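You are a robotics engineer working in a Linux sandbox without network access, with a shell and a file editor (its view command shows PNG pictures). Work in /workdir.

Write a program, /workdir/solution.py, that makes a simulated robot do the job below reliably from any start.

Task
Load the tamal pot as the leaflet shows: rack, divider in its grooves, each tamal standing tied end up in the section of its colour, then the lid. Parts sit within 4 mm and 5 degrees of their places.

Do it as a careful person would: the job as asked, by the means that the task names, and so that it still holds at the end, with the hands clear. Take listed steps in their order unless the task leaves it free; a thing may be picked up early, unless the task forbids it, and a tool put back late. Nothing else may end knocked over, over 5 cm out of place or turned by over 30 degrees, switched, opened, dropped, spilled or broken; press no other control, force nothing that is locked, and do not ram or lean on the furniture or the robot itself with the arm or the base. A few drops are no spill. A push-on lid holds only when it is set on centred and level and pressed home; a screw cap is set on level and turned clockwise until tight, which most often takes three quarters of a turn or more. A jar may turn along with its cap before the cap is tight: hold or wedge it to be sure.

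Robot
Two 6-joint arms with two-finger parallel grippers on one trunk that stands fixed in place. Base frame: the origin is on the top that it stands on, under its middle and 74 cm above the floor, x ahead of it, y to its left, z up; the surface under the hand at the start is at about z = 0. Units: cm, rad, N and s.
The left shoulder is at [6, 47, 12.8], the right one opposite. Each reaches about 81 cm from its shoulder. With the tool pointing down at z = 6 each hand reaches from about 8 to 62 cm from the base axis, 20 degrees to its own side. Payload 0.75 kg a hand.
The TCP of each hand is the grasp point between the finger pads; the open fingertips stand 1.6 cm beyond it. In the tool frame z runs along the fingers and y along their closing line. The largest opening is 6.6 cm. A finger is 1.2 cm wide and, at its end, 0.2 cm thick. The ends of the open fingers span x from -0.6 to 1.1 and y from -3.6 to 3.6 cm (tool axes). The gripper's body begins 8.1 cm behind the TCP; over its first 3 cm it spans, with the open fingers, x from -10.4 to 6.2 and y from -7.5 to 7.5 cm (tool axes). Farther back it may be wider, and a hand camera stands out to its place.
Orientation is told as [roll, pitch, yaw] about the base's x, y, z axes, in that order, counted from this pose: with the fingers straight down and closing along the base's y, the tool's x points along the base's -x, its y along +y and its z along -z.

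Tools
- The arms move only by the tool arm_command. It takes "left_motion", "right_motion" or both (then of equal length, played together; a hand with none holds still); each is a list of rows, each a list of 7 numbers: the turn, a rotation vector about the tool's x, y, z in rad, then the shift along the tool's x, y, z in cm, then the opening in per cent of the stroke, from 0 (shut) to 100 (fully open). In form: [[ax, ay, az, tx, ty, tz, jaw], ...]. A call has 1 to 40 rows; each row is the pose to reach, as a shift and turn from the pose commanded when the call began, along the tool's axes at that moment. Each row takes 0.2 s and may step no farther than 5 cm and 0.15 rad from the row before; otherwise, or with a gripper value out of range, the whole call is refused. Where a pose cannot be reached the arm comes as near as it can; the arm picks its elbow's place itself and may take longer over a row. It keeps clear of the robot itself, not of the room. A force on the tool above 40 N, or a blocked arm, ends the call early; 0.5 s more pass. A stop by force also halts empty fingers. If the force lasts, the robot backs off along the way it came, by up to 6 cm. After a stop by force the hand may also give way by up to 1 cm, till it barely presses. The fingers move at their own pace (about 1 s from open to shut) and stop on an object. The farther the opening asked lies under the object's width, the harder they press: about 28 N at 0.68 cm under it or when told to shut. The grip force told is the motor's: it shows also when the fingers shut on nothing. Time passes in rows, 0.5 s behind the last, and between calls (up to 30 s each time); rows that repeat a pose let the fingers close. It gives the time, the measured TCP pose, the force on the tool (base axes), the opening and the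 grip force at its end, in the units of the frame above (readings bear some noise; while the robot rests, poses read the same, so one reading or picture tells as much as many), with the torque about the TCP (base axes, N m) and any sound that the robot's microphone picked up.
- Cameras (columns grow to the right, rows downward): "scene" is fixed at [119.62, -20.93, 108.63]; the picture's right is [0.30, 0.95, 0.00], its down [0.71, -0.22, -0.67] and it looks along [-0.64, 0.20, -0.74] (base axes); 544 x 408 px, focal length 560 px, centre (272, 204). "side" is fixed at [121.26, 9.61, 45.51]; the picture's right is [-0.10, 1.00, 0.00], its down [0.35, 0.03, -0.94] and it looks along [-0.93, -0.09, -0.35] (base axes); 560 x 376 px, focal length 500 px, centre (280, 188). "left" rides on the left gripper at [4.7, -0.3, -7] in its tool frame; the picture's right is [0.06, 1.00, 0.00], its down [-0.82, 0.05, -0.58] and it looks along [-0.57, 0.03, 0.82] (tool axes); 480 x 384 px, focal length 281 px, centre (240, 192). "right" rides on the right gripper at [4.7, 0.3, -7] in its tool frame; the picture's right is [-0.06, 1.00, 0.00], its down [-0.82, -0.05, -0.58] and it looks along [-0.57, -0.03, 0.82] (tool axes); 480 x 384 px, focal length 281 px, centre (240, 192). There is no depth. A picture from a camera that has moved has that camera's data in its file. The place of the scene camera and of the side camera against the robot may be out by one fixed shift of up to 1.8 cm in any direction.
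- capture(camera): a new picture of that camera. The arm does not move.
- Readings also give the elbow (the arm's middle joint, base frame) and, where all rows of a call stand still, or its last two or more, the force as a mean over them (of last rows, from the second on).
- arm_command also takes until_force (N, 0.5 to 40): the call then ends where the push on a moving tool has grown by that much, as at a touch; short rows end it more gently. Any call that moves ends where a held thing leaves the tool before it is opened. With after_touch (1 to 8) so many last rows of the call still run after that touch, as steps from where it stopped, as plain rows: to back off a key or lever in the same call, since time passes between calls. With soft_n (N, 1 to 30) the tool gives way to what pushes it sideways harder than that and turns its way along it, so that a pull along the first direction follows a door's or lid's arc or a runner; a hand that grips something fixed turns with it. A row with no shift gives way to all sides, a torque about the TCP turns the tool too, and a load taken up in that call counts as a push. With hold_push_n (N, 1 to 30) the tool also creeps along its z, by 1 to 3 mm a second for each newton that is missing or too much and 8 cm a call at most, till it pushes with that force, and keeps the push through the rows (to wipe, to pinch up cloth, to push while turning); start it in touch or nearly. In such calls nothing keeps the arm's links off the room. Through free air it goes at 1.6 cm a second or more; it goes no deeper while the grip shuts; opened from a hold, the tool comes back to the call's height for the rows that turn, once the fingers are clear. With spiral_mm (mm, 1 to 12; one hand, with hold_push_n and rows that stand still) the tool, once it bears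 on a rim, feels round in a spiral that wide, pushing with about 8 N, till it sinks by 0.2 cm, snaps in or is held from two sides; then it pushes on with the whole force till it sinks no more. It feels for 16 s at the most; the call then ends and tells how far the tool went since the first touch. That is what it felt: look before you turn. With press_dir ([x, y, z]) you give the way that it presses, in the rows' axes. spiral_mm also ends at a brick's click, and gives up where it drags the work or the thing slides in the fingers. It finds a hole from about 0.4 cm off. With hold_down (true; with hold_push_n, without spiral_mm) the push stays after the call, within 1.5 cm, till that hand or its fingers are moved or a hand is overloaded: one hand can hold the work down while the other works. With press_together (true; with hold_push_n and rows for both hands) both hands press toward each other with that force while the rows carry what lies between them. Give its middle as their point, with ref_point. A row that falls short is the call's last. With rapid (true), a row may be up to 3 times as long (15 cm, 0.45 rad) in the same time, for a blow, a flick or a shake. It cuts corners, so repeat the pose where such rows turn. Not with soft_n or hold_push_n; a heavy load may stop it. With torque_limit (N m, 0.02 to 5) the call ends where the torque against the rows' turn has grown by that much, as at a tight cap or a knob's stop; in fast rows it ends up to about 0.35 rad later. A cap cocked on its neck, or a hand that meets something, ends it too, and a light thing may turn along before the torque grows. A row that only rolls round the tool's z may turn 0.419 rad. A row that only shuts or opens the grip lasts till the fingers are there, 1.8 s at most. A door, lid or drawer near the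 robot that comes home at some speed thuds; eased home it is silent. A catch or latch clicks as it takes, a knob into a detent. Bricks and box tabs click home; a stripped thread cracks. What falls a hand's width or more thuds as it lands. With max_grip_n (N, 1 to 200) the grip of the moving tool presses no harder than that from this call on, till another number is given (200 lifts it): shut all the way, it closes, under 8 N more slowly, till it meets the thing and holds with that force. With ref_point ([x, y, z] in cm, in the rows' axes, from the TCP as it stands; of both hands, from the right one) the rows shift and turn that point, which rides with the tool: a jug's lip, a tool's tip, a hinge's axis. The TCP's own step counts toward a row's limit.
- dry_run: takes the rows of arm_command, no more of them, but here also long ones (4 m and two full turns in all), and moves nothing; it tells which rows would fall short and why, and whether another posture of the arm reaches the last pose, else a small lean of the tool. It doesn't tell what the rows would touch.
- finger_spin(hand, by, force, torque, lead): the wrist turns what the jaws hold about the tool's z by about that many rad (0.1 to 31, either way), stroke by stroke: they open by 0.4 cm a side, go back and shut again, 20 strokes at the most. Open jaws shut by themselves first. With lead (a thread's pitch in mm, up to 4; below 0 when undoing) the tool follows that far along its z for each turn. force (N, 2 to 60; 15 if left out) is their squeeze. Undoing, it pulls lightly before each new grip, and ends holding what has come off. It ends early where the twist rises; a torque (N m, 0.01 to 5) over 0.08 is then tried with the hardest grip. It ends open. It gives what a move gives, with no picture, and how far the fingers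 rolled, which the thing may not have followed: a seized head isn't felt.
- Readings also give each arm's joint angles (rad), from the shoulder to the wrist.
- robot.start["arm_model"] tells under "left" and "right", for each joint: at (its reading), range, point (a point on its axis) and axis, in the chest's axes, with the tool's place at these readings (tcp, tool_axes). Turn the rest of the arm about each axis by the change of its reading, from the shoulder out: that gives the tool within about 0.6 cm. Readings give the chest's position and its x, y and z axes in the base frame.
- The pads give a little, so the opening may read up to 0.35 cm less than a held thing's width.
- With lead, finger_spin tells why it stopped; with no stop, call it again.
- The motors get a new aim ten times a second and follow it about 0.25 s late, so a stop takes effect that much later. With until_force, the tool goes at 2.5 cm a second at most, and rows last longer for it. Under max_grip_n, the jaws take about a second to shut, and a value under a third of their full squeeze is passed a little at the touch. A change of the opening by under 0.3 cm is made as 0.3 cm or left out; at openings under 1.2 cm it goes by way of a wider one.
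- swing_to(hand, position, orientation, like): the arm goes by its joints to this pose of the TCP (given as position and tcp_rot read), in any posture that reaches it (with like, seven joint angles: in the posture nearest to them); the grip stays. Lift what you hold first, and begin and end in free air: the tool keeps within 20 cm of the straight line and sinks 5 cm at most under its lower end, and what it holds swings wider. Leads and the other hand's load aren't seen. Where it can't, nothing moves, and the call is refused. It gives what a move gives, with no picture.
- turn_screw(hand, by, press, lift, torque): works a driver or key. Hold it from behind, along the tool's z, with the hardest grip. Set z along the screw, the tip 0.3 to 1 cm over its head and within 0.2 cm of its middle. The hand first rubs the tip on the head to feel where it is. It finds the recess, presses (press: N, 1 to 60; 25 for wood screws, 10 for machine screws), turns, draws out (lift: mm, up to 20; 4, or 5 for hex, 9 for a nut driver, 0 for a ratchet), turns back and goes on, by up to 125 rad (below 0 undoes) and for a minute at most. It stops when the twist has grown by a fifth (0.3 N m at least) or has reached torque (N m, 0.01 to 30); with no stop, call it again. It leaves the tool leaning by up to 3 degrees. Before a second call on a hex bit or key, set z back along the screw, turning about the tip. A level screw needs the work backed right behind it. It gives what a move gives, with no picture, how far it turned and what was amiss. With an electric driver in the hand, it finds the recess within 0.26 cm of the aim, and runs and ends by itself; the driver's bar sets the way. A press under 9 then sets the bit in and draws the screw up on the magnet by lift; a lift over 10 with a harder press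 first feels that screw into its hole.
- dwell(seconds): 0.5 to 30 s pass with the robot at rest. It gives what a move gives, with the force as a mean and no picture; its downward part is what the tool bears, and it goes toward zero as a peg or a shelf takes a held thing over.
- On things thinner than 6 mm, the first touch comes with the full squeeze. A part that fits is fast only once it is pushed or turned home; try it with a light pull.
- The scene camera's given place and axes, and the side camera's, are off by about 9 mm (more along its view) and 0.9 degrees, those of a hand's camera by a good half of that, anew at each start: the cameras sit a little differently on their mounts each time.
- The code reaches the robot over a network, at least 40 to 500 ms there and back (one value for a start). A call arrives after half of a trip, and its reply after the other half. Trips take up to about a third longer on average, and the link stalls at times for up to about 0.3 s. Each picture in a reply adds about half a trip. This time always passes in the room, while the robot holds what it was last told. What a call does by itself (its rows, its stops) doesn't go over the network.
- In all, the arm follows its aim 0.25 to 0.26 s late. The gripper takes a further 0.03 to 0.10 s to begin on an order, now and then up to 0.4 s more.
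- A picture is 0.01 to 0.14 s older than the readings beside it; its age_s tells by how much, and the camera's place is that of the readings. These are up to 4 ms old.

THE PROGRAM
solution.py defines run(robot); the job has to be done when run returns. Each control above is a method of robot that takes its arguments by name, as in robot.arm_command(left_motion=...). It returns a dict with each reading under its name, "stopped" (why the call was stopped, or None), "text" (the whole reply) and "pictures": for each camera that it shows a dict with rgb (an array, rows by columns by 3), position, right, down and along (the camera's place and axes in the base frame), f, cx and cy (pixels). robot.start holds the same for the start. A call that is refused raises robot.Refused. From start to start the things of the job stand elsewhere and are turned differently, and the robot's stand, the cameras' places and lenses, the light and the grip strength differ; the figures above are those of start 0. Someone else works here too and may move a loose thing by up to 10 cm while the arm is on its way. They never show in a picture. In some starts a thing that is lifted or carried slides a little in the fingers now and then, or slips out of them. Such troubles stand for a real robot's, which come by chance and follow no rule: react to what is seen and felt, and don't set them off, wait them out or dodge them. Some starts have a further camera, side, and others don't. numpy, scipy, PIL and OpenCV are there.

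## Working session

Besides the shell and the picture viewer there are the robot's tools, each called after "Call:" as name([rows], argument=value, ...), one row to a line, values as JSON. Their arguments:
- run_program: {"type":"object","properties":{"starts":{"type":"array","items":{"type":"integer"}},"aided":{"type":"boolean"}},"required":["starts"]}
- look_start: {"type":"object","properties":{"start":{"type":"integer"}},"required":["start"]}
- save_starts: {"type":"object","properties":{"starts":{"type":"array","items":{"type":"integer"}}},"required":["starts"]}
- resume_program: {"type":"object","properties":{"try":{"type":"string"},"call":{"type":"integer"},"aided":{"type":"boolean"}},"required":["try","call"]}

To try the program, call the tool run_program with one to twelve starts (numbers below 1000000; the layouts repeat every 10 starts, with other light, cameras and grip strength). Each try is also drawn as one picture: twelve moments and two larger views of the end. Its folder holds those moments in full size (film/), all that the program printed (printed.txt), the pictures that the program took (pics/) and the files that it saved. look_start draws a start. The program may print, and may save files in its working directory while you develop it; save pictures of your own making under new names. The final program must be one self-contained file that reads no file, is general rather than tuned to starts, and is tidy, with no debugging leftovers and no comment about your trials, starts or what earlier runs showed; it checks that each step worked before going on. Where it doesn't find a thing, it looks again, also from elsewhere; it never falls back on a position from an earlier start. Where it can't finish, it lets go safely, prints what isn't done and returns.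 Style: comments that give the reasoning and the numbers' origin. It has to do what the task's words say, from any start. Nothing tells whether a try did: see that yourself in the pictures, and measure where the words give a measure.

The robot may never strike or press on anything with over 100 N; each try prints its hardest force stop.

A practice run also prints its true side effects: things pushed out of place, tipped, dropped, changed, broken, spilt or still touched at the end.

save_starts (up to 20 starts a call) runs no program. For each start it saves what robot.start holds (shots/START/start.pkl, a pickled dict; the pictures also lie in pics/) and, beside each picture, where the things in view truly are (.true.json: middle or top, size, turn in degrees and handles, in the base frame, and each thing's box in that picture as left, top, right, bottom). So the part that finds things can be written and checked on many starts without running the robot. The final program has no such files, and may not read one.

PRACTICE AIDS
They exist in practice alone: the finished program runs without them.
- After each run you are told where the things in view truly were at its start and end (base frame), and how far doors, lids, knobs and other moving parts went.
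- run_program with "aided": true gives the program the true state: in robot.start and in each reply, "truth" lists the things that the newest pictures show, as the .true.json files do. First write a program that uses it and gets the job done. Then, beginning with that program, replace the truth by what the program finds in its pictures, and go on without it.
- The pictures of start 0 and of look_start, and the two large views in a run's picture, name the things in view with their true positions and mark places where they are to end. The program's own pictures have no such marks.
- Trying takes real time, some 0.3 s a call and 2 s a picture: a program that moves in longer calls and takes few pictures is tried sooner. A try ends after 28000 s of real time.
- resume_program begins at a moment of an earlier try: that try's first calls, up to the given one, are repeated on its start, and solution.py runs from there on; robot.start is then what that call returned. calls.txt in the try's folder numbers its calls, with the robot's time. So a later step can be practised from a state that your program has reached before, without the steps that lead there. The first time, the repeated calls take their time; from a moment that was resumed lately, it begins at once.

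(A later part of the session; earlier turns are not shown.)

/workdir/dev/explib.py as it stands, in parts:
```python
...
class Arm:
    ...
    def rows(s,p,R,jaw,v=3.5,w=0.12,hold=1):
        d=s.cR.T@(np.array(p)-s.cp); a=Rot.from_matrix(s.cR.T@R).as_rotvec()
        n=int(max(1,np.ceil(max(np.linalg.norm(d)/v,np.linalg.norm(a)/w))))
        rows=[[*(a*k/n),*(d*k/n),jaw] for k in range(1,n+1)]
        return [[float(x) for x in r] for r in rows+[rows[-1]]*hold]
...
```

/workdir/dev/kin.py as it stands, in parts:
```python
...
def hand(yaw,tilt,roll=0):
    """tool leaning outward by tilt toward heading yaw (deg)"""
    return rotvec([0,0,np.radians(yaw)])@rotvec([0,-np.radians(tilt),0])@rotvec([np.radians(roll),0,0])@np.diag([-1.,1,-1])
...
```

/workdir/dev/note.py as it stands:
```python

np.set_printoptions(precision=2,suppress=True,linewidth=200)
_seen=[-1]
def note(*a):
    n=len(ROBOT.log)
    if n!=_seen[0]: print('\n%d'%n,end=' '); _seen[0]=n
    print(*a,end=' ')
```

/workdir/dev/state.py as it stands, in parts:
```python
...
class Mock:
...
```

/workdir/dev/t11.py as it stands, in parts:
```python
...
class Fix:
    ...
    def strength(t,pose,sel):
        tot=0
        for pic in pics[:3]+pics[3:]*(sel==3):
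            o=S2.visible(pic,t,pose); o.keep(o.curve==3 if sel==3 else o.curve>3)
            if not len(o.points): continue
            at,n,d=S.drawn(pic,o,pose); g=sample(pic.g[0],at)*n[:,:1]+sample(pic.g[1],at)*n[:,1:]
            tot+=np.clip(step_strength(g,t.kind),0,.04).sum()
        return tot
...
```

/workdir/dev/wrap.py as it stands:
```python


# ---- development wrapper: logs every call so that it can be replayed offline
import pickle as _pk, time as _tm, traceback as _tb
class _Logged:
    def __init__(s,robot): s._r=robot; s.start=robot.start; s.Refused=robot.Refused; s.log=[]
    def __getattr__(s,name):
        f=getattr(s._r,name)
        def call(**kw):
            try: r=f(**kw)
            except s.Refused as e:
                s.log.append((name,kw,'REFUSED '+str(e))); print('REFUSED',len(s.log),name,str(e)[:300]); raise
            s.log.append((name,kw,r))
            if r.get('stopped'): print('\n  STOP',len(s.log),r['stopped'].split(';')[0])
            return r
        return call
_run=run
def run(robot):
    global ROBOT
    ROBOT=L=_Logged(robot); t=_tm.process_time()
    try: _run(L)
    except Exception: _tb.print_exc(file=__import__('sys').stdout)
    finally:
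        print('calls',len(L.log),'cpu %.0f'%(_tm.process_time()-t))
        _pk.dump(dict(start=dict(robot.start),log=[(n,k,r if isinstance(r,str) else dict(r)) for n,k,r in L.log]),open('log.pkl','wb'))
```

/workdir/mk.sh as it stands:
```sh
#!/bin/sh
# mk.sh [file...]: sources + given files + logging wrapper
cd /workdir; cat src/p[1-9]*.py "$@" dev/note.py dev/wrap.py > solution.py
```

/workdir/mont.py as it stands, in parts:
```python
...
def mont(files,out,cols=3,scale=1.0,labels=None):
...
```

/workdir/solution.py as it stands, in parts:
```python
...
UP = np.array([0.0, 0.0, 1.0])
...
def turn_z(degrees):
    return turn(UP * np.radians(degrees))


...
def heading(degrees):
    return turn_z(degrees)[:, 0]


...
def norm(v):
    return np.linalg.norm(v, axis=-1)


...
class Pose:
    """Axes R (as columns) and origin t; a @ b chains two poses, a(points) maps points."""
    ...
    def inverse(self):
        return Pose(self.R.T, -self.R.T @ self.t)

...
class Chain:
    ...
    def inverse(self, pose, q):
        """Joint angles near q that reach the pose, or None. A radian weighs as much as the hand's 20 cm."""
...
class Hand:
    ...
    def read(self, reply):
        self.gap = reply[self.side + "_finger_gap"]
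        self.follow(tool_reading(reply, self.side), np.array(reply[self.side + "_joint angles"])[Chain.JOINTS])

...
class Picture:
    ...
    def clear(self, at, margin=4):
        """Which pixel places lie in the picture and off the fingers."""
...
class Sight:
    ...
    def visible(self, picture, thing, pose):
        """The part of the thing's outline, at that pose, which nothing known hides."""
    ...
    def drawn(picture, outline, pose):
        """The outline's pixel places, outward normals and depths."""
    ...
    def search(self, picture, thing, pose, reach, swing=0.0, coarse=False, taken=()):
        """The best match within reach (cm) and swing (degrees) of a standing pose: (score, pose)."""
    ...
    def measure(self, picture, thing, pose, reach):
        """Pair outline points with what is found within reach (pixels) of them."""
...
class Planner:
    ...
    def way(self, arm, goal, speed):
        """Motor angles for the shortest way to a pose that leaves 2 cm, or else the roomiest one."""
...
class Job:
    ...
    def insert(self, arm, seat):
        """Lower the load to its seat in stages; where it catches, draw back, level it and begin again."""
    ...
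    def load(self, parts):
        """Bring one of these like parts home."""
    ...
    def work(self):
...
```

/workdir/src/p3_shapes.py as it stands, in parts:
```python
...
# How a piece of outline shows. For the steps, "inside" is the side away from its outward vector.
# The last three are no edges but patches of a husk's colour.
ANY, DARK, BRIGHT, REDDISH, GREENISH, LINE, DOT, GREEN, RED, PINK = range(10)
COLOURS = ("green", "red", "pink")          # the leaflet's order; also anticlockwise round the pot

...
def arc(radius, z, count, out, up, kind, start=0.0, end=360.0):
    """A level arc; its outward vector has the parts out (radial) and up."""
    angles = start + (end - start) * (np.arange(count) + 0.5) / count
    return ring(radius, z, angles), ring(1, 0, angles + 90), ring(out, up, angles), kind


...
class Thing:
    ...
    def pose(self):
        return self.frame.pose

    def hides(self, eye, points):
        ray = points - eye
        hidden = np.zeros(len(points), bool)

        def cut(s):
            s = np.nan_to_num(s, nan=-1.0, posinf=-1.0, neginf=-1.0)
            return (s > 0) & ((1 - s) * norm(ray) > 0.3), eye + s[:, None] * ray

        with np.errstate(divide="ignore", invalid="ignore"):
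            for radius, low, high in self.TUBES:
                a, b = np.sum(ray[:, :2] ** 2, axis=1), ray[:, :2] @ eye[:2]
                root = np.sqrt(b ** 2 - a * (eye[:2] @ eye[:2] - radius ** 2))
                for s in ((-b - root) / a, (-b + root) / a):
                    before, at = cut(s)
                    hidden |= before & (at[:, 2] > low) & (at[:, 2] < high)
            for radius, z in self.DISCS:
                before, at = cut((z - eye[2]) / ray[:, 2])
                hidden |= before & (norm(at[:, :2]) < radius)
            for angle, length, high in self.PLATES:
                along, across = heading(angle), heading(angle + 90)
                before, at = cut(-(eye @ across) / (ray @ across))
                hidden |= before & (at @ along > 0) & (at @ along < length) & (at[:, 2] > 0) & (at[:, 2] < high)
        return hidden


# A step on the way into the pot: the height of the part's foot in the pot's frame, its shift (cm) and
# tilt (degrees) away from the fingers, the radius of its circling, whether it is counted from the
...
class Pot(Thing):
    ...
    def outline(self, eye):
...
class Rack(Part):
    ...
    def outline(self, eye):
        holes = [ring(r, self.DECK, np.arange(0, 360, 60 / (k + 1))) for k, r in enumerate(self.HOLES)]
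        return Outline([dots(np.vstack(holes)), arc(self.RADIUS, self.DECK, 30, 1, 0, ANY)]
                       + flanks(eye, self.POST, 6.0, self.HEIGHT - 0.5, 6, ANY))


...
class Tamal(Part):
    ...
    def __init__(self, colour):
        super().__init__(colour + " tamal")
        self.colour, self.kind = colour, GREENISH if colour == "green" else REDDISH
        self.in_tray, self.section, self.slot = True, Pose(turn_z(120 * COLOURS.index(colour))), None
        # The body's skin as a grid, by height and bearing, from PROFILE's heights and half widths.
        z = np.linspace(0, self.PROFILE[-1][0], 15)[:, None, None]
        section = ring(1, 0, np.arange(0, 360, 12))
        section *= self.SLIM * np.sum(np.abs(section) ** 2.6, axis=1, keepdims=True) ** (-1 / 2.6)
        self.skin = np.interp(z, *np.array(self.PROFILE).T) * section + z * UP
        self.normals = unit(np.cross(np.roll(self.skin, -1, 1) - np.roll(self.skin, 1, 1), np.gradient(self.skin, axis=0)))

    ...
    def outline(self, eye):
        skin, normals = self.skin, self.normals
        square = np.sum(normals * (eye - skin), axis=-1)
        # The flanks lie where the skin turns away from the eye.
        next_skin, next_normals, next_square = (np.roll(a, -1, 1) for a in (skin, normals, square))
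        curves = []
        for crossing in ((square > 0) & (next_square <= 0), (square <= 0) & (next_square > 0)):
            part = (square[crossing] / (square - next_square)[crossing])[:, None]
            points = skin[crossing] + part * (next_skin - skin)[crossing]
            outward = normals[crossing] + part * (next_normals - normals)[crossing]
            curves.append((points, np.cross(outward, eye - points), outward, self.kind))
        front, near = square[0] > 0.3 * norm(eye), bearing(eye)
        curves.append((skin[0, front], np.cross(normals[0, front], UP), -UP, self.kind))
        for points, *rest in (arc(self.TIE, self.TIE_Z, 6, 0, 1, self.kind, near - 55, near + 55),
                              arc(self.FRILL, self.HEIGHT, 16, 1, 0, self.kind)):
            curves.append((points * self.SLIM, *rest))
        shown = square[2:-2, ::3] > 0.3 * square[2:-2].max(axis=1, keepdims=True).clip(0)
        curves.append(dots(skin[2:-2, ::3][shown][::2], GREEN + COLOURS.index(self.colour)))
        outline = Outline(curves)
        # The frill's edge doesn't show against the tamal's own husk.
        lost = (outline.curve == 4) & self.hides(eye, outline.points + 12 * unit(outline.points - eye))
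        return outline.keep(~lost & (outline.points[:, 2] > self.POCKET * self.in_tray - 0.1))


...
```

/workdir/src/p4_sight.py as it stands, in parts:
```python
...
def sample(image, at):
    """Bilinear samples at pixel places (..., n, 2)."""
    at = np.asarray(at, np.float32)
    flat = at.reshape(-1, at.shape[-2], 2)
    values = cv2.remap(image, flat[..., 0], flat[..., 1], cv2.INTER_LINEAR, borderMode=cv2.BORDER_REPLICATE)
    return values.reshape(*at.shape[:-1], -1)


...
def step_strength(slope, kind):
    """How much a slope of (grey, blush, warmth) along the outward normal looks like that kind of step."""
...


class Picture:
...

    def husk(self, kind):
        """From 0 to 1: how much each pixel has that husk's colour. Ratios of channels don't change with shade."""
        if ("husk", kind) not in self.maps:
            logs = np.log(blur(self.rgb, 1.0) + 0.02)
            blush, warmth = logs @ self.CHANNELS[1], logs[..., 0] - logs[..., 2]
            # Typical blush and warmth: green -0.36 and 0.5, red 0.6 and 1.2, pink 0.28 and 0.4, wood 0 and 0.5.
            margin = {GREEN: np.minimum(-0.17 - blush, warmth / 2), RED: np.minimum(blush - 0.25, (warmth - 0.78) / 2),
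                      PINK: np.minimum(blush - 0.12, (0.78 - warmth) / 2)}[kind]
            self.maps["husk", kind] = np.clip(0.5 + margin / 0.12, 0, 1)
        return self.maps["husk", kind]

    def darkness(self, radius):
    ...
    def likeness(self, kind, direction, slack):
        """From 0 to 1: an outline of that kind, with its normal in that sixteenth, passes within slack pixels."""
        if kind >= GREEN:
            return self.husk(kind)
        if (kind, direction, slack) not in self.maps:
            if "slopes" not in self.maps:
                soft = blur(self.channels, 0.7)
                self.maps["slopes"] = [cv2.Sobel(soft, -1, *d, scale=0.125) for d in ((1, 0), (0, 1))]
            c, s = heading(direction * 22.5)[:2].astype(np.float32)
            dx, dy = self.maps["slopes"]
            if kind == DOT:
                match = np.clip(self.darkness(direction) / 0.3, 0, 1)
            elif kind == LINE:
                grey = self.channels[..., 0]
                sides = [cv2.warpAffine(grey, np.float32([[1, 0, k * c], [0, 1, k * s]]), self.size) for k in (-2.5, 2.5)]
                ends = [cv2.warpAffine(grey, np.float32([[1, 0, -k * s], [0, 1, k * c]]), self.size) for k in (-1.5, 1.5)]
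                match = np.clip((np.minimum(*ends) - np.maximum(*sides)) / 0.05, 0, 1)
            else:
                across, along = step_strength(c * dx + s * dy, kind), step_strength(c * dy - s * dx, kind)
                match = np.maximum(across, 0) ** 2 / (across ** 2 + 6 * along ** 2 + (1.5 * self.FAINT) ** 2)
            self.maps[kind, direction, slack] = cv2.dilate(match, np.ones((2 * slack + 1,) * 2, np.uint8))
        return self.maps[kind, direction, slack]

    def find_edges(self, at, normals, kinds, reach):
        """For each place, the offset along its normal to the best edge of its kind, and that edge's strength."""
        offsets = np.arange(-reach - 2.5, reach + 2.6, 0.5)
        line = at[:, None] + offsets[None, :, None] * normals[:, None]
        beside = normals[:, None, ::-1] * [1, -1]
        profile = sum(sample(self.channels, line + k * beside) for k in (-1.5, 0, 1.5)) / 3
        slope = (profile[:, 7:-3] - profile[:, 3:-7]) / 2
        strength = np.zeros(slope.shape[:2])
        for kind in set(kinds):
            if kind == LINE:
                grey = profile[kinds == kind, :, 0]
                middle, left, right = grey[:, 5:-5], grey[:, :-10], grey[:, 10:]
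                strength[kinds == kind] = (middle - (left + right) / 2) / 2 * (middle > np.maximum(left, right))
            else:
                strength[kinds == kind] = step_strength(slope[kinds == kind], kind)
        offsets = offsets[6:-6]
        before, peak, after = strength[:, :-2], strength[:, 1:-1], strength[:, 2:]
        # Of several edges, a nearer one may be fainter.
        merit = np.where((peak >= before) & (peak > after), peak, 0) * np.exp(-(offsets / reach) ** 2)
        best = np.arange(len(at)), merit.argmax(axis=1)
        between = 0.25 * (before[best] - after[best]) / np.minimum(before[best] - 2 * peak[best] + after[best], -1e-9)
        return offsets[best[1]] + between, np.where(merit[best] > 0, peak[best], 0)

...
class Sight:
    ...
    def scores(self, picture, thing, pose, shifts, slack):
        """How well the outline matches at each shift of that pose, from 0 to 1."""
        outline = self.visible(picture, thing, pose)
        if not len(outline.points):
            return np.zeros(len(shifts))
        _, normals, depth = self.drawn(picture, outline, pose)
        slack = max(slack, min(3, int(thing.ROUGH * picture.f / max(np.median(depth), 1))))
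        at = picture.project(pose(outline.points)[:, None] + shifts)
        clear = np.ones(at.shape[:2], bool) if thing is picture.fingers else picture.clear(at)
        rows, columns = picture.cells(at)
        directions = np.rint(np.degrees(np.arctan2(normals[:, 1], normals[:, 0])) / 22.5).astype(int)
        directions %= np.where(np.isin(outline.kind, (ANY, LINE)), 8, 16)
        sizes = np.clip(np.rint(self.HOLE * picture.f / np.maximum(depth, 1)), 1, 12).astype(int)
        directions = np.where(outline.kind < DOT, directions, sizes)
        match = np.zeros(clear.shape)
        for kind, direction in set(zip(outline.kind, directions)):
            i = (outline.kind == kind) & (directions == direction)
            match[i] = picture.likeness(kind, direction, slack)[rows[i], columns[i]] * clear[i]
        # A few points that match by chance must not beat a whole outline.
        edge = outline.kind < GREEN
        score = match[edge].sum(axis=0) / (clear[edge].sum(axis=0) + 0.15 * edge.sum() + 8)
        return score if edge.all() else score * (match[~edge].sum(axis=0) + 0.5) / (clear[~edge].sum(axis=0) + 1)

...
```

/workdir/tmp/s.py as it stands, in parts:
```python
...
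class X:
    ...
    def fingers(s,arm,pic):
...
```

View /workdir/tmp/m.png

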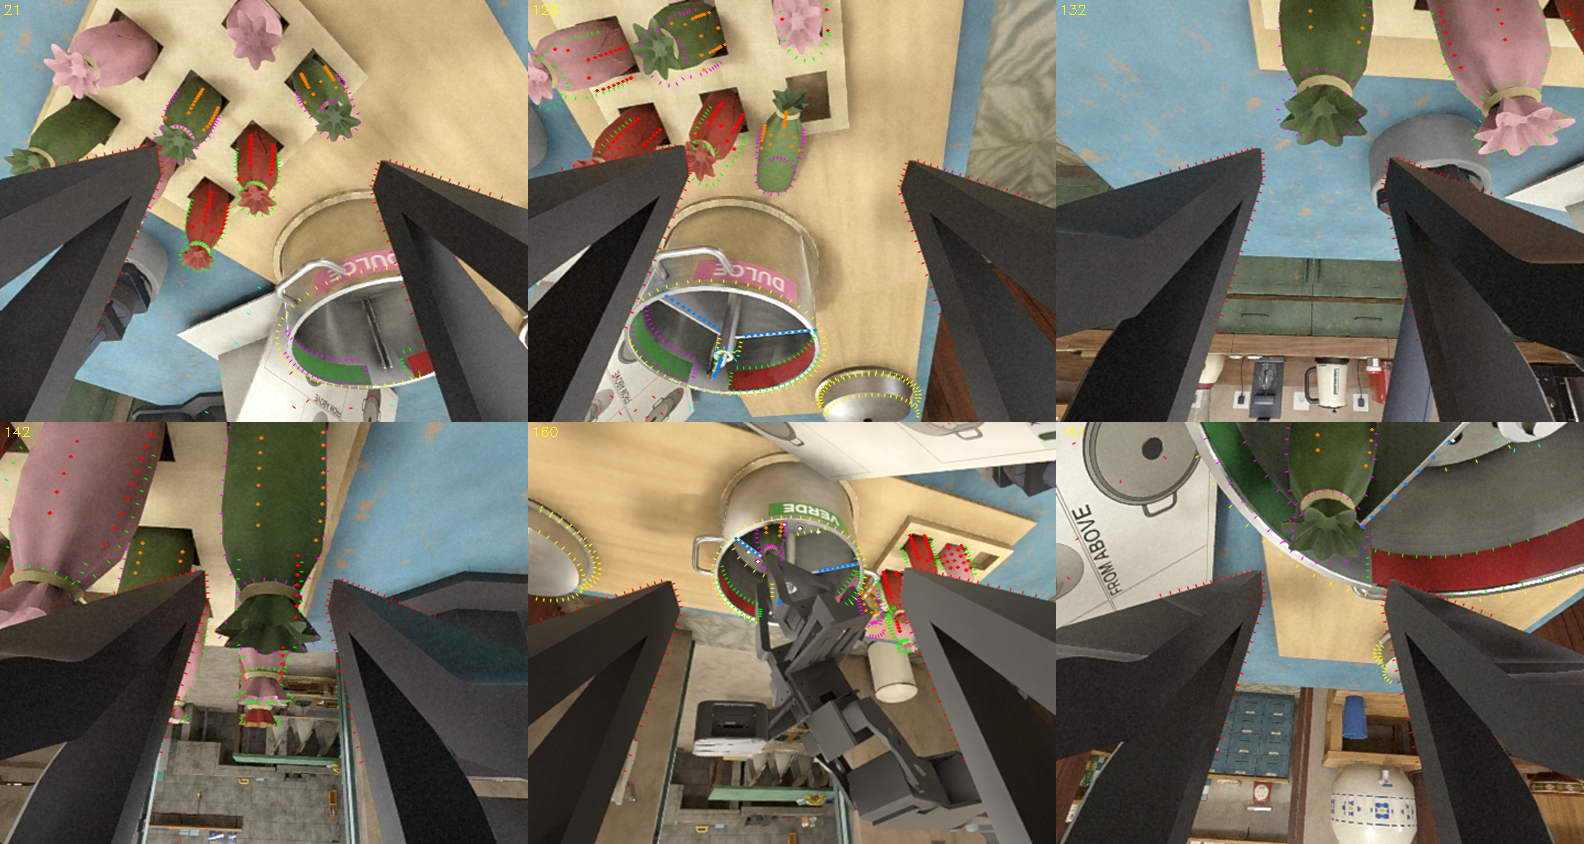

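```bash
cd /workdir && cp -r src tmp/src_v18 && python3 - <<'E'
import re
def sub(f,a,b,n=1):
    s=open(f).read(); assert s.count(a)>=1,(f,a); open(f,'w').write(s.replace(a,b) if n==0 else s.replace(a,b,n))
f='src/p3_shapes.py'
sub(f,'''# The last three are no edges but patches of a husk's colour.
ANY, DARK, BRIGHT, REDDISH, GREENISH, LINE, DOT, GREEN, RED, PINK = range(10)
''','''# A husk has an edge and patches of its colour; for these two, the colour's number is added.
ANY, DARK, BRIGHT, REDDISH, GREENISH, LINE, HUSK_EDGE, DOT, HUSK = 0, 1, 2, 3, 4, 5, 6, 9, 10
''')
s=open(f).read()
a=s.index('    def hides(self, eye, points):'); b=s.index('# A step on the way')
s=s[:a]+'''    def first_hit(self, eye, rays):
        """At what multiple of each ray from the eye this thing is met; infinite where it is missed."""
        first = np.full(len(rays), np.inf)

        def meet(s, within):
            s = np.nan_to_num(s, nan=-1.0, posinf=-1.0, neginf=-1.0)
            np.minimum(first, s, out=first, where=(s > 0) & within(eye + s[:, None] * rays))

        with np.errstate(divide="ignore", invalid="ignore"):
            for radius, low, high in self.TUBES:
                a, b = np.sum(rays[:, :2] ** 2, axis=1), rays[:, :2] @ eye[:2]
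                root = np.sqrt(b ** 2 - a * (eye[:2] @ eye[:2] - radius ** 2))
                for s in ((-b - root) / a, (-b + root) / a):
                    meet(s, lambda at: (at[:, 2] > low) & (at[:, 2] < high))
            for radius, z in self.DISCS:
                meet((z - eye[2]) / rays[:, 2], lambda at: norm(at[:, :2]) < radius)
            for angle, length, high in self.PLATES:
                along, across = heading(angle), heading(angle + 90)
                meet(-(eye @ across) / (rays @ across),
                     lambda at: (at @ along > 0) & (at @ along < length) & (at[:, 2] > 0) & (at[:, 2] < high))
        return first

    def hides(self, eye, points):
        return (1 - self.first_hit(eye, points - eye)) * norm(points - eye) > 0.3


'''+s[b:]
open(f,'w').write(s)
sub(f,'''        self.colour, self.kind = colour, GREENISH if colour == "green" else REDDISH
        self.in_tray, self.section, self.slot = True, Pose(turn_z(120 * COLOURS.index(colour))), None''','''        self.colour, self.number = colour, COLOURS.index(colour)
        self.in_tray, self.section, self.slot = True, Pose(turn_z(120 * self.number)), None''')
sub(f,"        skin, normals = self.skin, self.normals\n","        skin, normals, edge = self.skin, self.normals, HUSK_EDGE + self.number\n")
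sub(f,"self.kind))\n        front","edge))\n        front")
sub(f,"-UP, self.kind))","-UP, edge))")
sub(f,"0, 1, self.kind, near","0, 1, edge, near")
sub(f,"16, 1, 0, self.kind)","16, 1, 0, edge)")
sub(f,"GREEN + COLOURS.index(self.colour)","HUSK + self.number")
f='src/p4_sight.py'
sub(f,'''    def husk(self, kind):
        """From 0 to 1: how much each pixel has that husk's colour. Ratios of channels don't change with shade."""
        if ("husk", kind) not in self.maps:''','''    def husk(self, number):
        """From 0 to 1: how much each pixel has that husk's colour. Ratios of channels don't change with shade."""
        if ("husk", number) not in self.maps:''')
sub(f,'''            margin = {GREEN: np.minimum(-0.17 - blush, warmth / 2), RED: np.minimum(blush - 0.25, (warmth - 0.78) / 2),
                      PINK: np.minimum(blush - 0.12, (0.78 - warmth) / 2)}[kind]
            self.maps["husk", kind] = np.clip(0.5 + margin / 0.12, 0, 1)
        return self.maps["husk", kind]
''','''            margin = (np.minimum(-0.17 - blush, warmth / 2), np.minimum(blush - 0.25, (warmth - 0.78) / 2),
                      np.minimum(blush - 0.12, (0.78 - warmth) / 2))[number]
            self.maps["husk", number] = np.clip(0.5 + margin / 0.12, 0, 1)
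        return self.maps["husk", number]

    def moved(self, image, way):
        """The image as it is that many pixels away from each pixel."""
        return cv2.warpAffine(image, np.float32([[1, 0, -way[0]], [0, 1, -way[1]]]), self.size)
''')
sub(f,'''        if kind >= GREEN:
            return self.husk(kind)''','''        if kind >= HUSK:
            return self.husk(kind - HUSK)''')
sub(f,'''                grey = self.channels[..., 0]
                sides = [cv2.warpAffine(grey, np.float32([[1, 0, k * c], [0, 1, k * s]]), self.size) for k in (-2.5, 2.5)]
                ends = [cv2.warpAffine(grey, np.float32([[1, 0, -k * s], [0, 1, k * c]]), self.size) for k in (-1.5, 1.5)]
                match = np.clip((np.minimum(*ends) - np.maximum(*sides)) / 0.05, 0, 1)
''','''                sides = [self.moved(self.channels[..., 0], (k * c, k * s)) for k in (-2.5, 2.5)]
                ends = [self.moved(self.channels[..., 0], (-k * s, k * c)) for k in (-1.5, 1.5)]
                match = np.clip((np.minimum(*ends) - np.maximum(*sides)) / 0.05, 0, 1)
            elif kind >= HUSK_EDGE:
                inside, outside = (self.moved(self.husk(kind - HUSK_EDGE), (k * c, k * s)) for k in (-2.5, 1.5))
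                match = inside * (1 - outside)
''')
sub(f,'''            else:
                strength[kinds == kind] = step_strength(slope[kinds == kind], kind)''','''            elif kind >= HUSK_EDGE:
                # A bright background bleeds into the husk's colour, so the step tells the edge's place.
                husk = sample(self.husk(kind - HUSK_EDGE), line[kinds == kind])[..., 0]
                strength[kinds == kind] = (norm(slope[kinds == kind]) + self.FAINT) * husk[:, :-10] * (1 - husk[:, 8:-2])
            else:
                strength[kinds == kind] = step_strength(slope[kinds == kind], kind)''')
sub(f,"outline.kind < GREEN","outline.kind < HUSK",0)
E
cat > dev/tstat.py <<'E'
"""tamal scores and shares in a replay, by phase"""
import sys,numpy as np,collections; sys.path.insert(0,'/workdir/dev'); import state,io,contextlib
for name in sys.argv[2:]:
    G,D=state.load(name,None if sys.argv[1]=='-' else sys.argv[1]); M=G['ROBOT']=state.Mock(D,10**6); job=G['Job'](M); R=collections.defaultdict(list)
    fit=G['Sight'].fit
    def f2(s,pic,thing,pose):
        r=fit(s,pic,thing,pose)
        if isinstance(thing,G['Tamal']):
            import inspect; st=[f.function for f in inspect.stack()[2:5]]
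            d=np.linalg.norm(pic.camera.pose.t-thing.pose([0,0,9]))
            key=('load' if 'see_load' in st else 'home' if 'is_home' in st or 'is_home' in [f.function for f in inspect.stack()[2:7]] else 'tray')+('-near' if d<17 else '-far')
            R[key].append(r)
        return r
    G['Sight'].fit=f2
    with contextlib.redirect_stdout(io.StringIO()):
        try: job.work()
        except state.End: pass
        except G['Failed'] as e: pass
    print(name,len(M.log))
    for k,v in sorted(R.items()):
        v=np.array(v); print('  ',k,len(v),'share',np.percentile(v[:,0],[0,10,50,90]).round(2),'su',np.percentile(v[:,1],[50,90,100]).round(1))
E
./mk.sh; (python3 dev/tstat.py - 018_start0 018_start2 018_start5 > tmp/a.txt 2>&1 &) ; python3 dev/tstat.py solution.py 018_start0 018_start2 018_start5; cat tmp/a.txt
```

```text
018_start0 121
   tray-far 32 share [0.   0.33 0.62 0.76] su [0.8 1.6 3.3]
   tray-near 3 share [0.37 0.41 0.57 0.59] su [1.4 2.2 2.4]
018_start2 76
   tray-far 59 share [0.   0.   0.5  0.68] su [0.7 2.1 2.9]
018_start5 23
   tray-far 21 share [0.   0.   0.56 0.67] su [0.7 2.  3.1]DIVERGED at 24 capture capture
```

```bash
cd /workdir && sleep 120; cat tmp/a.txt; cat > dev/mkset.py <<'E'
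"""snapshots of every tamal sighting in replays, for tests of the perception alone"""
import sys,numpy as np,pickle,inspect,io,contextlib; sys.path.insert(0,'/workdir/dev'); import state
out=[]
for name in sys.argv[2:]:
    G,D=state.load(name); M=G['ROBOT']=state.Mock(D,int(name.split(':')[1]) if ':' in name else 10**6); 
    oi=G['Picture'].__init__
    def pi(s,data,*a,**k): oi(s,data,*a,**k); s.data=data; s.n=len(M.log)
    G['Picture'].__init__=pi
    job=G['Job'](M); acc=job.accept
    def a2(pic,thing,pose):
        r=acc(pic,thing,pose)
        if isinstance(thing,G['Tamal']) and pic.fingers:
            st=[f.function for f in inspect.stack()[1:7]]
            if 'discover' in st or sum(isinstance(t,G['Tamal']) for t in job.things)<9: return r
            P=lambda p:(p.R,p.t); d=np.linalg.norm(pic.camera.pose.t-thing.pose([0,0,9]))
            out.append(dict(run=name,n=pic.n,data=pic.data,cam=P(pic.camera.pose),local=P(pic.camera.local),gap=pic.fingers.frame.gap,ok=r,
                things=[(t.name,P(t.pose),getattr(t,'in_tray',0)) for t in job.things],target=job.things.index(thing),
                balls=[a.balls(a.hand.q,a.hand.gap) for a in job.arms if a.fingers is not pic.fingers][0],
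                phase=('load' if 'see_load' in st else 'home' if 'is_home' in st else 'tray')+('-near' if d<17 else '-far')))
        return r
    job.accept=a2
    with contextlib.redirect_stdout(io.StringIO()):
        try: job.work()
        except (state.End,G['Failed']): pass
pickle.dump(out,open(sys.argv[1],'wb')); print(len(out))
E
python3 dev/mkset.py tmp/set0.pkl 018_start0 & python3 dev/mkset.py tmp/set1.pkl 018_start2 018_start5; wait
```

```text
105
111
```

```bash
cd /workdir && cat tmp/a.txt; cat > dev/evalset.py <<'E'
import sys,numpy as np,pickle,collections,cv2,os,types; sys.path.insert(0,'/workdir'); from mont import mont
G={}; exec(compile(open('/workdir/solution.py').read().split('# ---- development wrapper')[0],'solution.py','exec'),G)
G['note']=lambda *a:None
Pose=G['Pose']; S=pickle.load(open('tmp/set0.pkl','rb'))+pickle.load(open('tmp/set1.pkl','rb'))
def build(s):
    B=G['Belief'](); things=[]
    for name,p,tray in s['things']:
        t=G['Tamal'](name.split()[0]) if 'tamal' in name else G[name.capitalize()](name); t.in_tray=tray
        t.frame=G['Frame'](B,Pose(*p),G['spread_of'](0.2,1,2)); things.append(t)
    hand=G['Frame'](B,Pose(*s['cam'])@Pose(*s['local']).inverse(),G['spread_of'](0.01,0.01,0.01)); hand.gap=s['gap']
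    cam=G['Frame'](B,Pose(*s['local']),G['spread_of'](0.01,0.01,0.01),hand)
    pic=G['Picture'](s['data'],cam,G['Fingers'](hand))
    arm=types.SimpleNamespace(fingers=None,hand=types.SimpleNamespace(q=0,gap=0),balls=lambda q,g:s['balls'])
    return G['Sight'](B,things,[arm]),pic,things[s['target']]
if __name__=='__main__':
    R=collections.defaultdict(list); rows=[]
    for i,s in enumerate(S):
        sight,pic,t=build(s); p0=t.pose
        sc,pose=sight.search(pic,t,p0,0.6,0); sh,su=sight.fit(pic,t,pose)
        R[s['run'][-1],s['phase']].append((sc,sh,su,np.linalg.norm(t.pose([0,0,9])-p0([0,0,9])))); rows.append((sh,i,s['run'],s['n'],t.name,s['phase'],round(sc,2)))
    for k,v in sorted(R.items()):
        v=np.array(v); print(k,len(v),'score',np.percentile(v[:,0],[0,10,50]).round(2),'share',np.percentile(v[:,1],[0,10,50,90]).round(2),'su',np.percentile(v[:,2],[50,100]).round(1),'move',np.percentile(v[:,3],[50,100]).round(2))
    want=[int(a) for a in sys.argv[1:]] or [r[1] for r in sorted(rows) if r[0]>0][:8]
    ims=[]
    for i in want:
        sight,pic,t=build(S[i]); sc,pose=sight.search(pic,t,t.pose,0.6,0); sh,su=sight.fit(pic,t,pose); pairs=sight.measure(pic,t,t.pose,2.0)
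        o=sight.visible(pic,t,t.pose); at,n,d=sight.drawn(pic,o,t.pose); at=at[pic.clear(at)]
        c=at.mean(0) if len(at) else pic.centre; h=max(40,np.abs(at-c).max()+15) if len(at) else 100; k=200/h
        M=np.float32([[k,0,200-k*c[0]],[0,k,200-k*c[1]]]); im=cv2.warpAffine((pic.rgb[...,::-1]**0.8*255).astype(np.uint8),M,(400,400),flags=cv2.INTER_CUBIC)
        hk=cv2.warpAffine(pic.husk(t.number),M,(400,400)); 
        for cn in cv2.findContours((hk>0.5).astype(np.uint8),cv2.RETR_LIST,cv2.CHAIN_APPROX_NONE)[0]: im[cn[:,0,1],cn[:,0,0]]=(255,255,255)
        for a in at: cv2.circle(im,tuple(np.int32((a-c)*k+200)),2,(255,0,0),-1)
        for a in pairs['found']: cv2.circle(im,tuple(np.int32((a-c)*k+200)),2,(0,255,255),-1)
        ims.append((im,'%d %s %s sc%.2f sh%.2f'%(i,S[i]['run'][-1],t.colour,sc,sh)))
    mont([i for i,_ in ims],'/workdir/tmp/m.png',4,1,[l for _,l in ims])
E
python3 dev/evalset.py
```

```text
018_start0 435
   home-far 9 share [0.5  0.53 0.63 0.76] su [0.7 1.3 1.8]
   home-near 9 share [0.33 0.38 0.53 0.67] su [1.1 1.6 2.3]
   load-far 29 share [0.   0.52 0.71 0.83] su [0.9 1.4 2.2]
   load-near 29 share [0.   0.22 0.56 0.68] su [1.  1.9 2.8]
   tray-far 29 share [0.24 0.52 0.66 0.75] su [0.8 2.2 3.2]
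   tray-near 19 share [0.4  0.46 0.6  0.71] su [1.3 1.8 2. ]
018_start2 199
   home-far 1 share [0.52 0.52 0.52 0.52] su [0.5 0.5 0.5]
   home-near 1 share [0.5 0.5 0.5 0.5] su [1.6 1.6 1.6]
   load-far 3 share [0.   0.12 0.58 0.6 ] su [0.8 1.5 1.7]
   load-near 3 share [0.42 0.42 0.43 0.52] su [1.  1.7 1.9]
   tray-far 60 share [0.   0.2  0.57 0.71] su [0.8 2.  2.8]
   tray-near 5 share [0.36 0.42 0.51 0.65] su [1.3 2.6 2.9]
018_start5 284
   home-far 3 share [0.59 0.59 0.59 0.66] su [1.1 1.2 1.2]
   home-near 3 share [0.41 0.42 0.46 0.49] su [1.5 2.3 2.6]
   load-far 8 share [0.64 0.66 0.69 0.76] su [1.  1.1 1.1]
   load-near 8 share [0.   0.2  0.53 0.64] su [0.9 2.1 2.8]
   tray-far 47 share [0.27 0.54 0.67 0.77] su [0.8 1.6 2.1]
   tray-near 18 share [0.56 0.58 0.64 0.69] su [1.3 2.2 2.8]
('0', 'home-far') 9 score [0.21 0.25 0.37] share [0.   0.18 0.46 0.69] su [0.4 0.8] move [0.07 0.1 ]
('0', 'home-near') 9 score [0.3  0.31 0.36] share [0.36 0.36 0.49 0.54] su [1.2 2.1] move [0.19 0.33]
('0', 'load-far') 29 score [0.14 0.26 0.5 ] share [0.   0.25 0.59 0.83] su [0.6 1.3] move [0.09 0.29]
('0', 'load-near') 29 score [0.26 0.27 0.46] share [0.28 0.43 0.53 0.66] su [1.  2.4] move [0.1  0.51]
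('0', 'tray-far') 10 score [0.41 0.43 0.61] share [0.5  0.52 0.66 0.77] su [0.6 1.3] move [0.06 0.16]
('0', 'tray-near') 19 score [0.47 0.54 0.6 ] share [0.46 0.51 0.59 0.66] su [0.9 2.6] move [0.11 0.36]
('2', 'home-far') 1 score [0.43 0.43 0.43] share [0.53 0.53 0.53 0.53] su [0.7 0.7] move [0.02 0.02]
('2', 'home-near') 1 score [0.41 0.41 0.41] share [0.47 0.47 0.47 0.47] su [0.9 0.9] move [0.16 0.16]
('2', 'load-far') 3 score [0.37 0.39 0.47] share [0.   0.09 0.44 0.52] su [0.5 0.5] move [0.11 0.27]
('2', 'load-near') 3 score [0.41 0.42 0.48] share [0.48 0.48 0.49 0.68] su [1.9 2.1] move [0.23 0.33]
('2', 'tray-far') 32 score [0.34 0.45 0.61] share [0.32 0.42 0.6  0.68] su [0.8 3.1] move [0.08 0.47]
('2', 'tray-near') 5 score [0.48 0.49 0.52] share [0.42 0.44 0.53 0.67] su [1.7 1.9] move [0.18 0.3 ]
('5', 'home-far') 3 score [0.43 0.46 0.58] share [0.59 0.6  0.62 0.7 ] su [0.4 0.4] move [0.06 0.08]
('5', 'home-near') 3 score [0.29 0.3  0.31] share [0.   0.1  0.48 0.52] su [0.3 1.7] move [0.18 0.34]
('5', 'load-far') 8 score [0.32 0.38 0.54] share [0.58 0.6  0.66 0.74] su [0.6 1.4] move [0.09 0.11]
('5', 'load-near') 8 score [0.34 0.38 0.49] share [0.5  0.57 0.66 0.74] su [1.2 1.6] move [0.09 0.23]
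('5', 'tray-far') 26 score [0.41 0.53 0.59] share [0.41 0.52 0.66 0.73] su [0.8 1.9] move [0.06 0.46]
('5', 'tray-near') 18 score [0.51 0.53 0.6 ] share [0.55 0.57 0.61 0.69] su [0.9 1.6] move [0.14 0.2 ]
```

View /workdir/tmp/m.png

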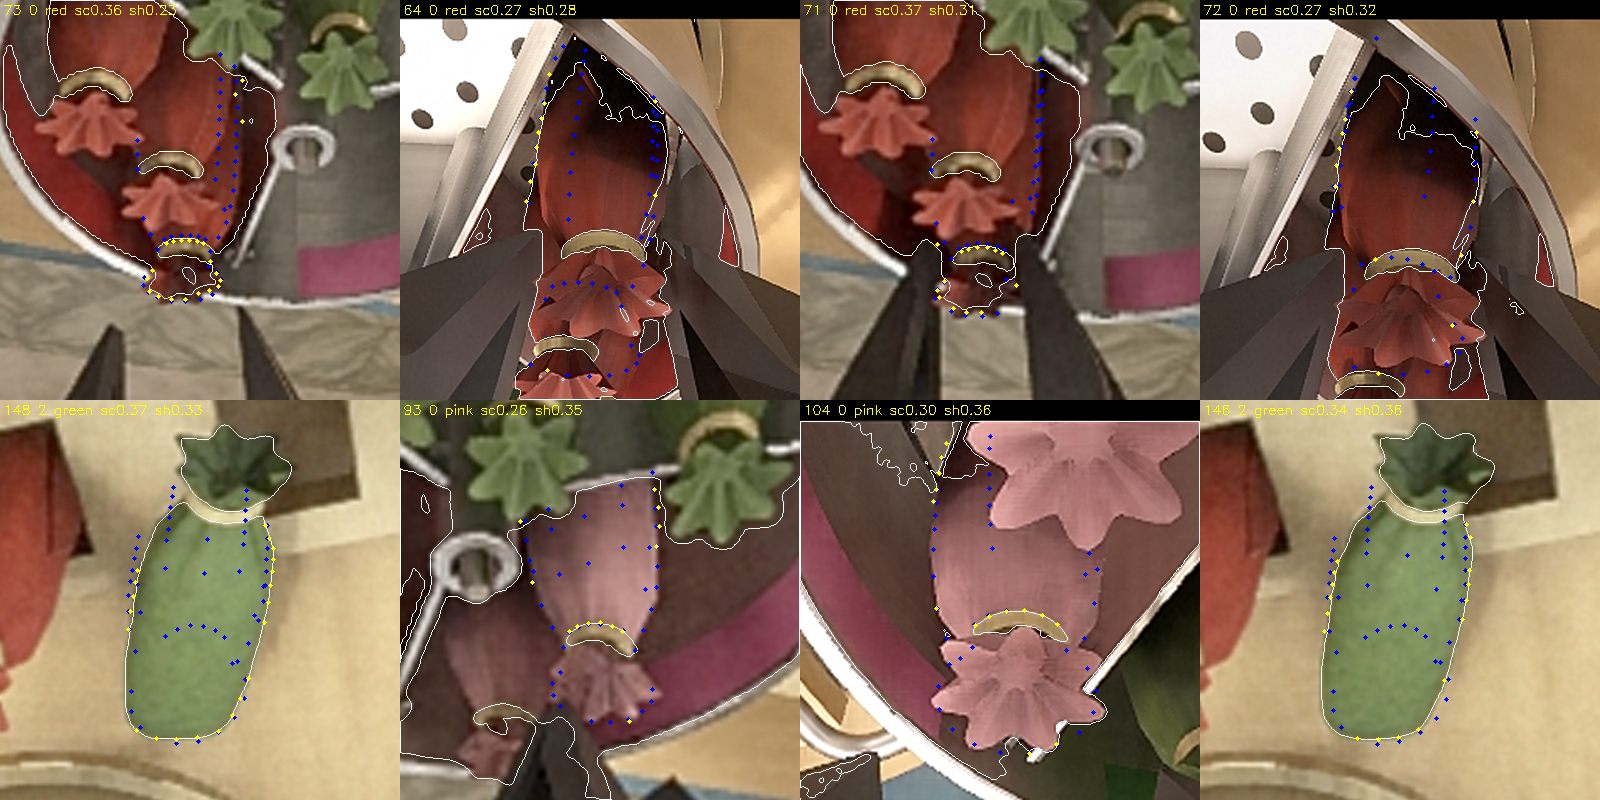

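```bash
cd /workdir && cat > dev/ed.py <<'E'
def sub(f,a,b,n=1):
    f='/workdir/src/'+f if '/' not in f else f
    s=open(f).read(); assert s.count(a)>=1,(f,a); open(f,'w').write(s.replace(a,b) if n==0 else s.replace(a,b,n))
def between(f,a,b,new):
    f='/workdir/src/'+f if '/' not in f else f
    s=open(f).read(); i=s.index(a); j=s.index(b,i) if b else len(s); open(f,'w').write(s[:i]+new+s[j:])
E
python3 - <<'E'
import sys; sys.path.insert(0,'dev'); from ed import *
f='p3_shapes.py'
sub(f,'''(arc(self.TIE, self.TIE_Z, 6, 0, 1, edge, near - 55, near + 55),
                              arc(self.FRILL, self.HEIGHT, 16, 1, 0, edge)):''','''(arc(self.FRILL, self.HEIGHT, 12, 1, 0, edge),
                              arc(self.TIE, self.TIE_Z, 10, 0, 1, edge, near - 55, near + 55),
                              arc(self.TIE, self.TIE_Z + 0.27, 8, 0, -1, edge, near - 50, near + 50)):''')
sub(f,"(outline.curve == 4)","(outline.curve == 3)")
sub('p4_sight.py',"strength[kinds == kind] = (norm(slope[kinds == kind]) + self.FAINT) * husk[:, :-10] * (1 - husk[:, 8:-2])",
 "leaves = husk[:, :-10] * (1 - 0.7 * husk[:, 8:-2])\n                strength[kinds == kind] = (norm(slope[kinds == kind]) + self.FAINT) * leaves")
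E
./mk.sh; python3 dev/evalset.py 73 64 71 104 148 93 40 30 | cut -c1-130
```

```text
('0', 'home-far') 9 score [0.29 0.37 0.43] share [0.66 0.68 0.72 0.77] su [0.6 0.9] move [0.13 0.17]
('0', 'home-near') 9 score [0.36 0.4  0.43] share [0.51 0.55 0.62 0.73] su [0.8 2.2] move [0.14 0.3 ]
('0', 'load-far') 29 score [0.14 0.31 0.53] share [0.52 0.62 0.74 0.85] su [0.8 1.5] move [0.12 0.34]
('0', 'load-near') 29 score [0.23 0.35 0.51] share [0.31 0.53 0.67 0.73] su [1.1 2.6] move [0.12 0.54]
('0', 'tray-far') 10 score [0.33 0.42 0.55] share [0.5  0.56 0.73 0.77] su [0.6 1.1] move [0.08 0.22]
('0', 'tray-near') 19 score [0.53 0.59 0.63] share [0.48 0.56 0.63 0.69] su [1.2 2.1] move [0.13 0.28]
('2', 'home-far') 1 score [0.47 0.47 0.47] share [0.61 0.61 0.61 0.61] su [0.7 0.7] move [0.1 0.1]
('2', 'home-near') 1 score [0.48 0.48 0.48] share [0.53 0.53 0.53 0.53] su [0.6 0.6] move [0.05 0.05]
('2', 'load-far') 3 score [0.37 0.38 0.45] share [0.44 0.45 0.5  0.53] su [0.7 0.7] move [0.11 0.11]
('2', 'load-near') 3 score [0.48 0.49 0.53] share [0.6  0.6  0.62 0.65] su [1.5 2. ] move [0.22 0.22]
('2', 'tray-far') 32 score [0.27 0.35 0.61] share [0.22 0.45 0.64 0.74] su [0.8 2.6] move [0.1  0.47]
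('2', 'tray-near') 5 score [0.54 0.55 0.56] share [0.45 0.48 0.52 0.67] su [1.2 1.4] move [0.2  0.26]
('5', 'home-far') 3 score [0.51 0.53 0.6 ] share [0.71 0.71 0.72 0.8 ] su [0.5 0.6] move [0.12 0.12]
('5', 'home-near') 3 score [0.31 0.33 0.4 ] share [0.61 0.61 0.61 0.69] su [1.2 1.3] move [0.23 0.27]
('5', 'load-far') 8 score [0.38 0.41 0.57] share [0.55 0.58 0.66 0.77] su [0.7 1.4] move [0.11 0.17]
('5', 'load-near') 8 score [0.36 0.4  0.49] share [0.59 0.62 0.68 0.79] su [1.1 1.5] move [0.15 0.26]
('5', 'tray-far') 26 score [0.4  0.44 0.58] share [0.39 0.6  0.72 0.8 ] su [0.7 1.6] move [0.08 0.38]
('5', 'tray-near') 18 score [0.5  0.54 0.56] share [0.55 0.59 0.67 0.74] su [1.3 2. ] move [0.14 0.24]
```

View /workdir/tmp/m.png

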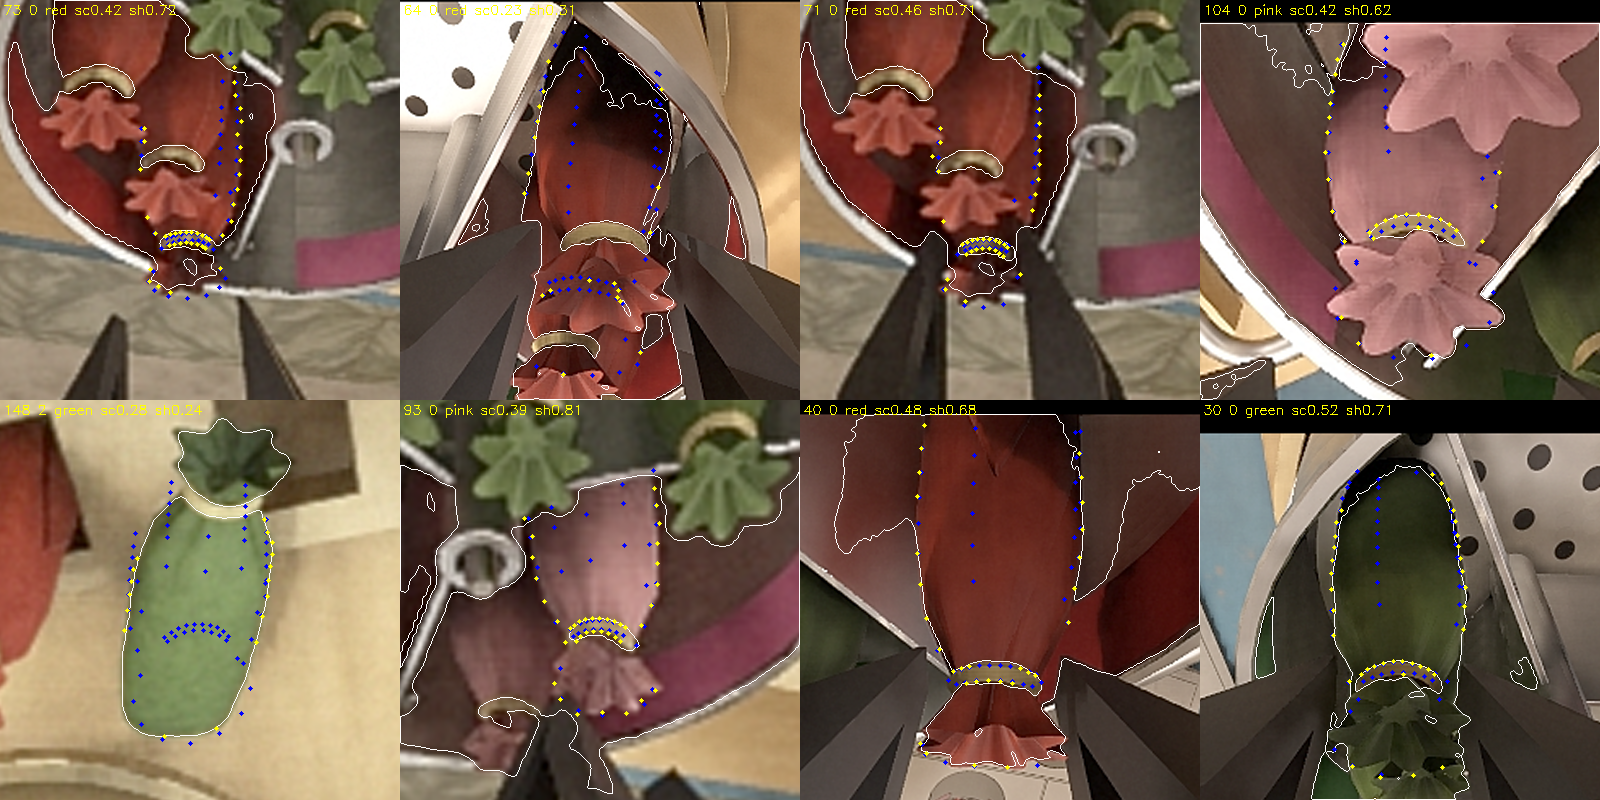

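```bash
cd /workdir && cat > tmp/t.py <<'E'
import sys; sys.path.insert(0,'dev'); from evalset import *
T=G['Tamal']; sub=[s for s in S[::3] if s['ok']]
def ev():
    r=[]
    for s in sub:
        sight,pic,t=build(s); r.append(sight.fit(pic,t,t.pose))
    r=np.array(r); return r[:,0].mean().round(3),np.percentile(r[:,0],10).round(2),r[:,1].mean().round(2)
print(ev())
for k,vs in (('FRILL',(1.0,1.12)),('HEIGHT',(10.0,10.1,10.3)),('TIE_Z',(8.8,8.87,9.0)),('TIE',(0.85,1.0))):
    best=(ev()[0],getattr(T,k))
    for v in vs:
        setattr(T,k,v); e=ev(); print(k,v,e)
        if e[0]>best[0]: best=(e[0],v)
    setattr(T,k,best[1])
E
python3 tmp/t.py
```

```text
(np.float64(0.656), np.float64(0.54), np.float64(0.94))
FRILL 1.0 (np.float64(0.708), np.float64(0.58), np.float64(0.96))
FRILL 1.12 (np.float64(0.687), np.float64(0.59), np.float64(0.96))
HEIGHT 10.0 (np.float64(0.701), np.float64(0.57), np.float64(0.89))
HEIGHT 10.1 (np.float64(0.711), np.float64(0.58), np.float64(0.89))
HEIGHT 10.3 (np.float64(0.686), np.float64(0.56), np.float64(0.94))
TIE_Z 8.8 (np.float64(0.662), np.float64(0.5), np.float64(1.05))
TIE_Z 8.87 (np.float64(0.69), np.float64(0.54), np.float64(0.97))
TIE_Z 9.0 (np.float64(0.72), np.float64(0.59), np.float64(0.83))
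TIE 0.85 (np.float64(0.74), np.float64(0.64), np.float64(0.79))
TIE 1.0 (np.float64(0.699), np.float64(0.6), np.float64(0.88))
```

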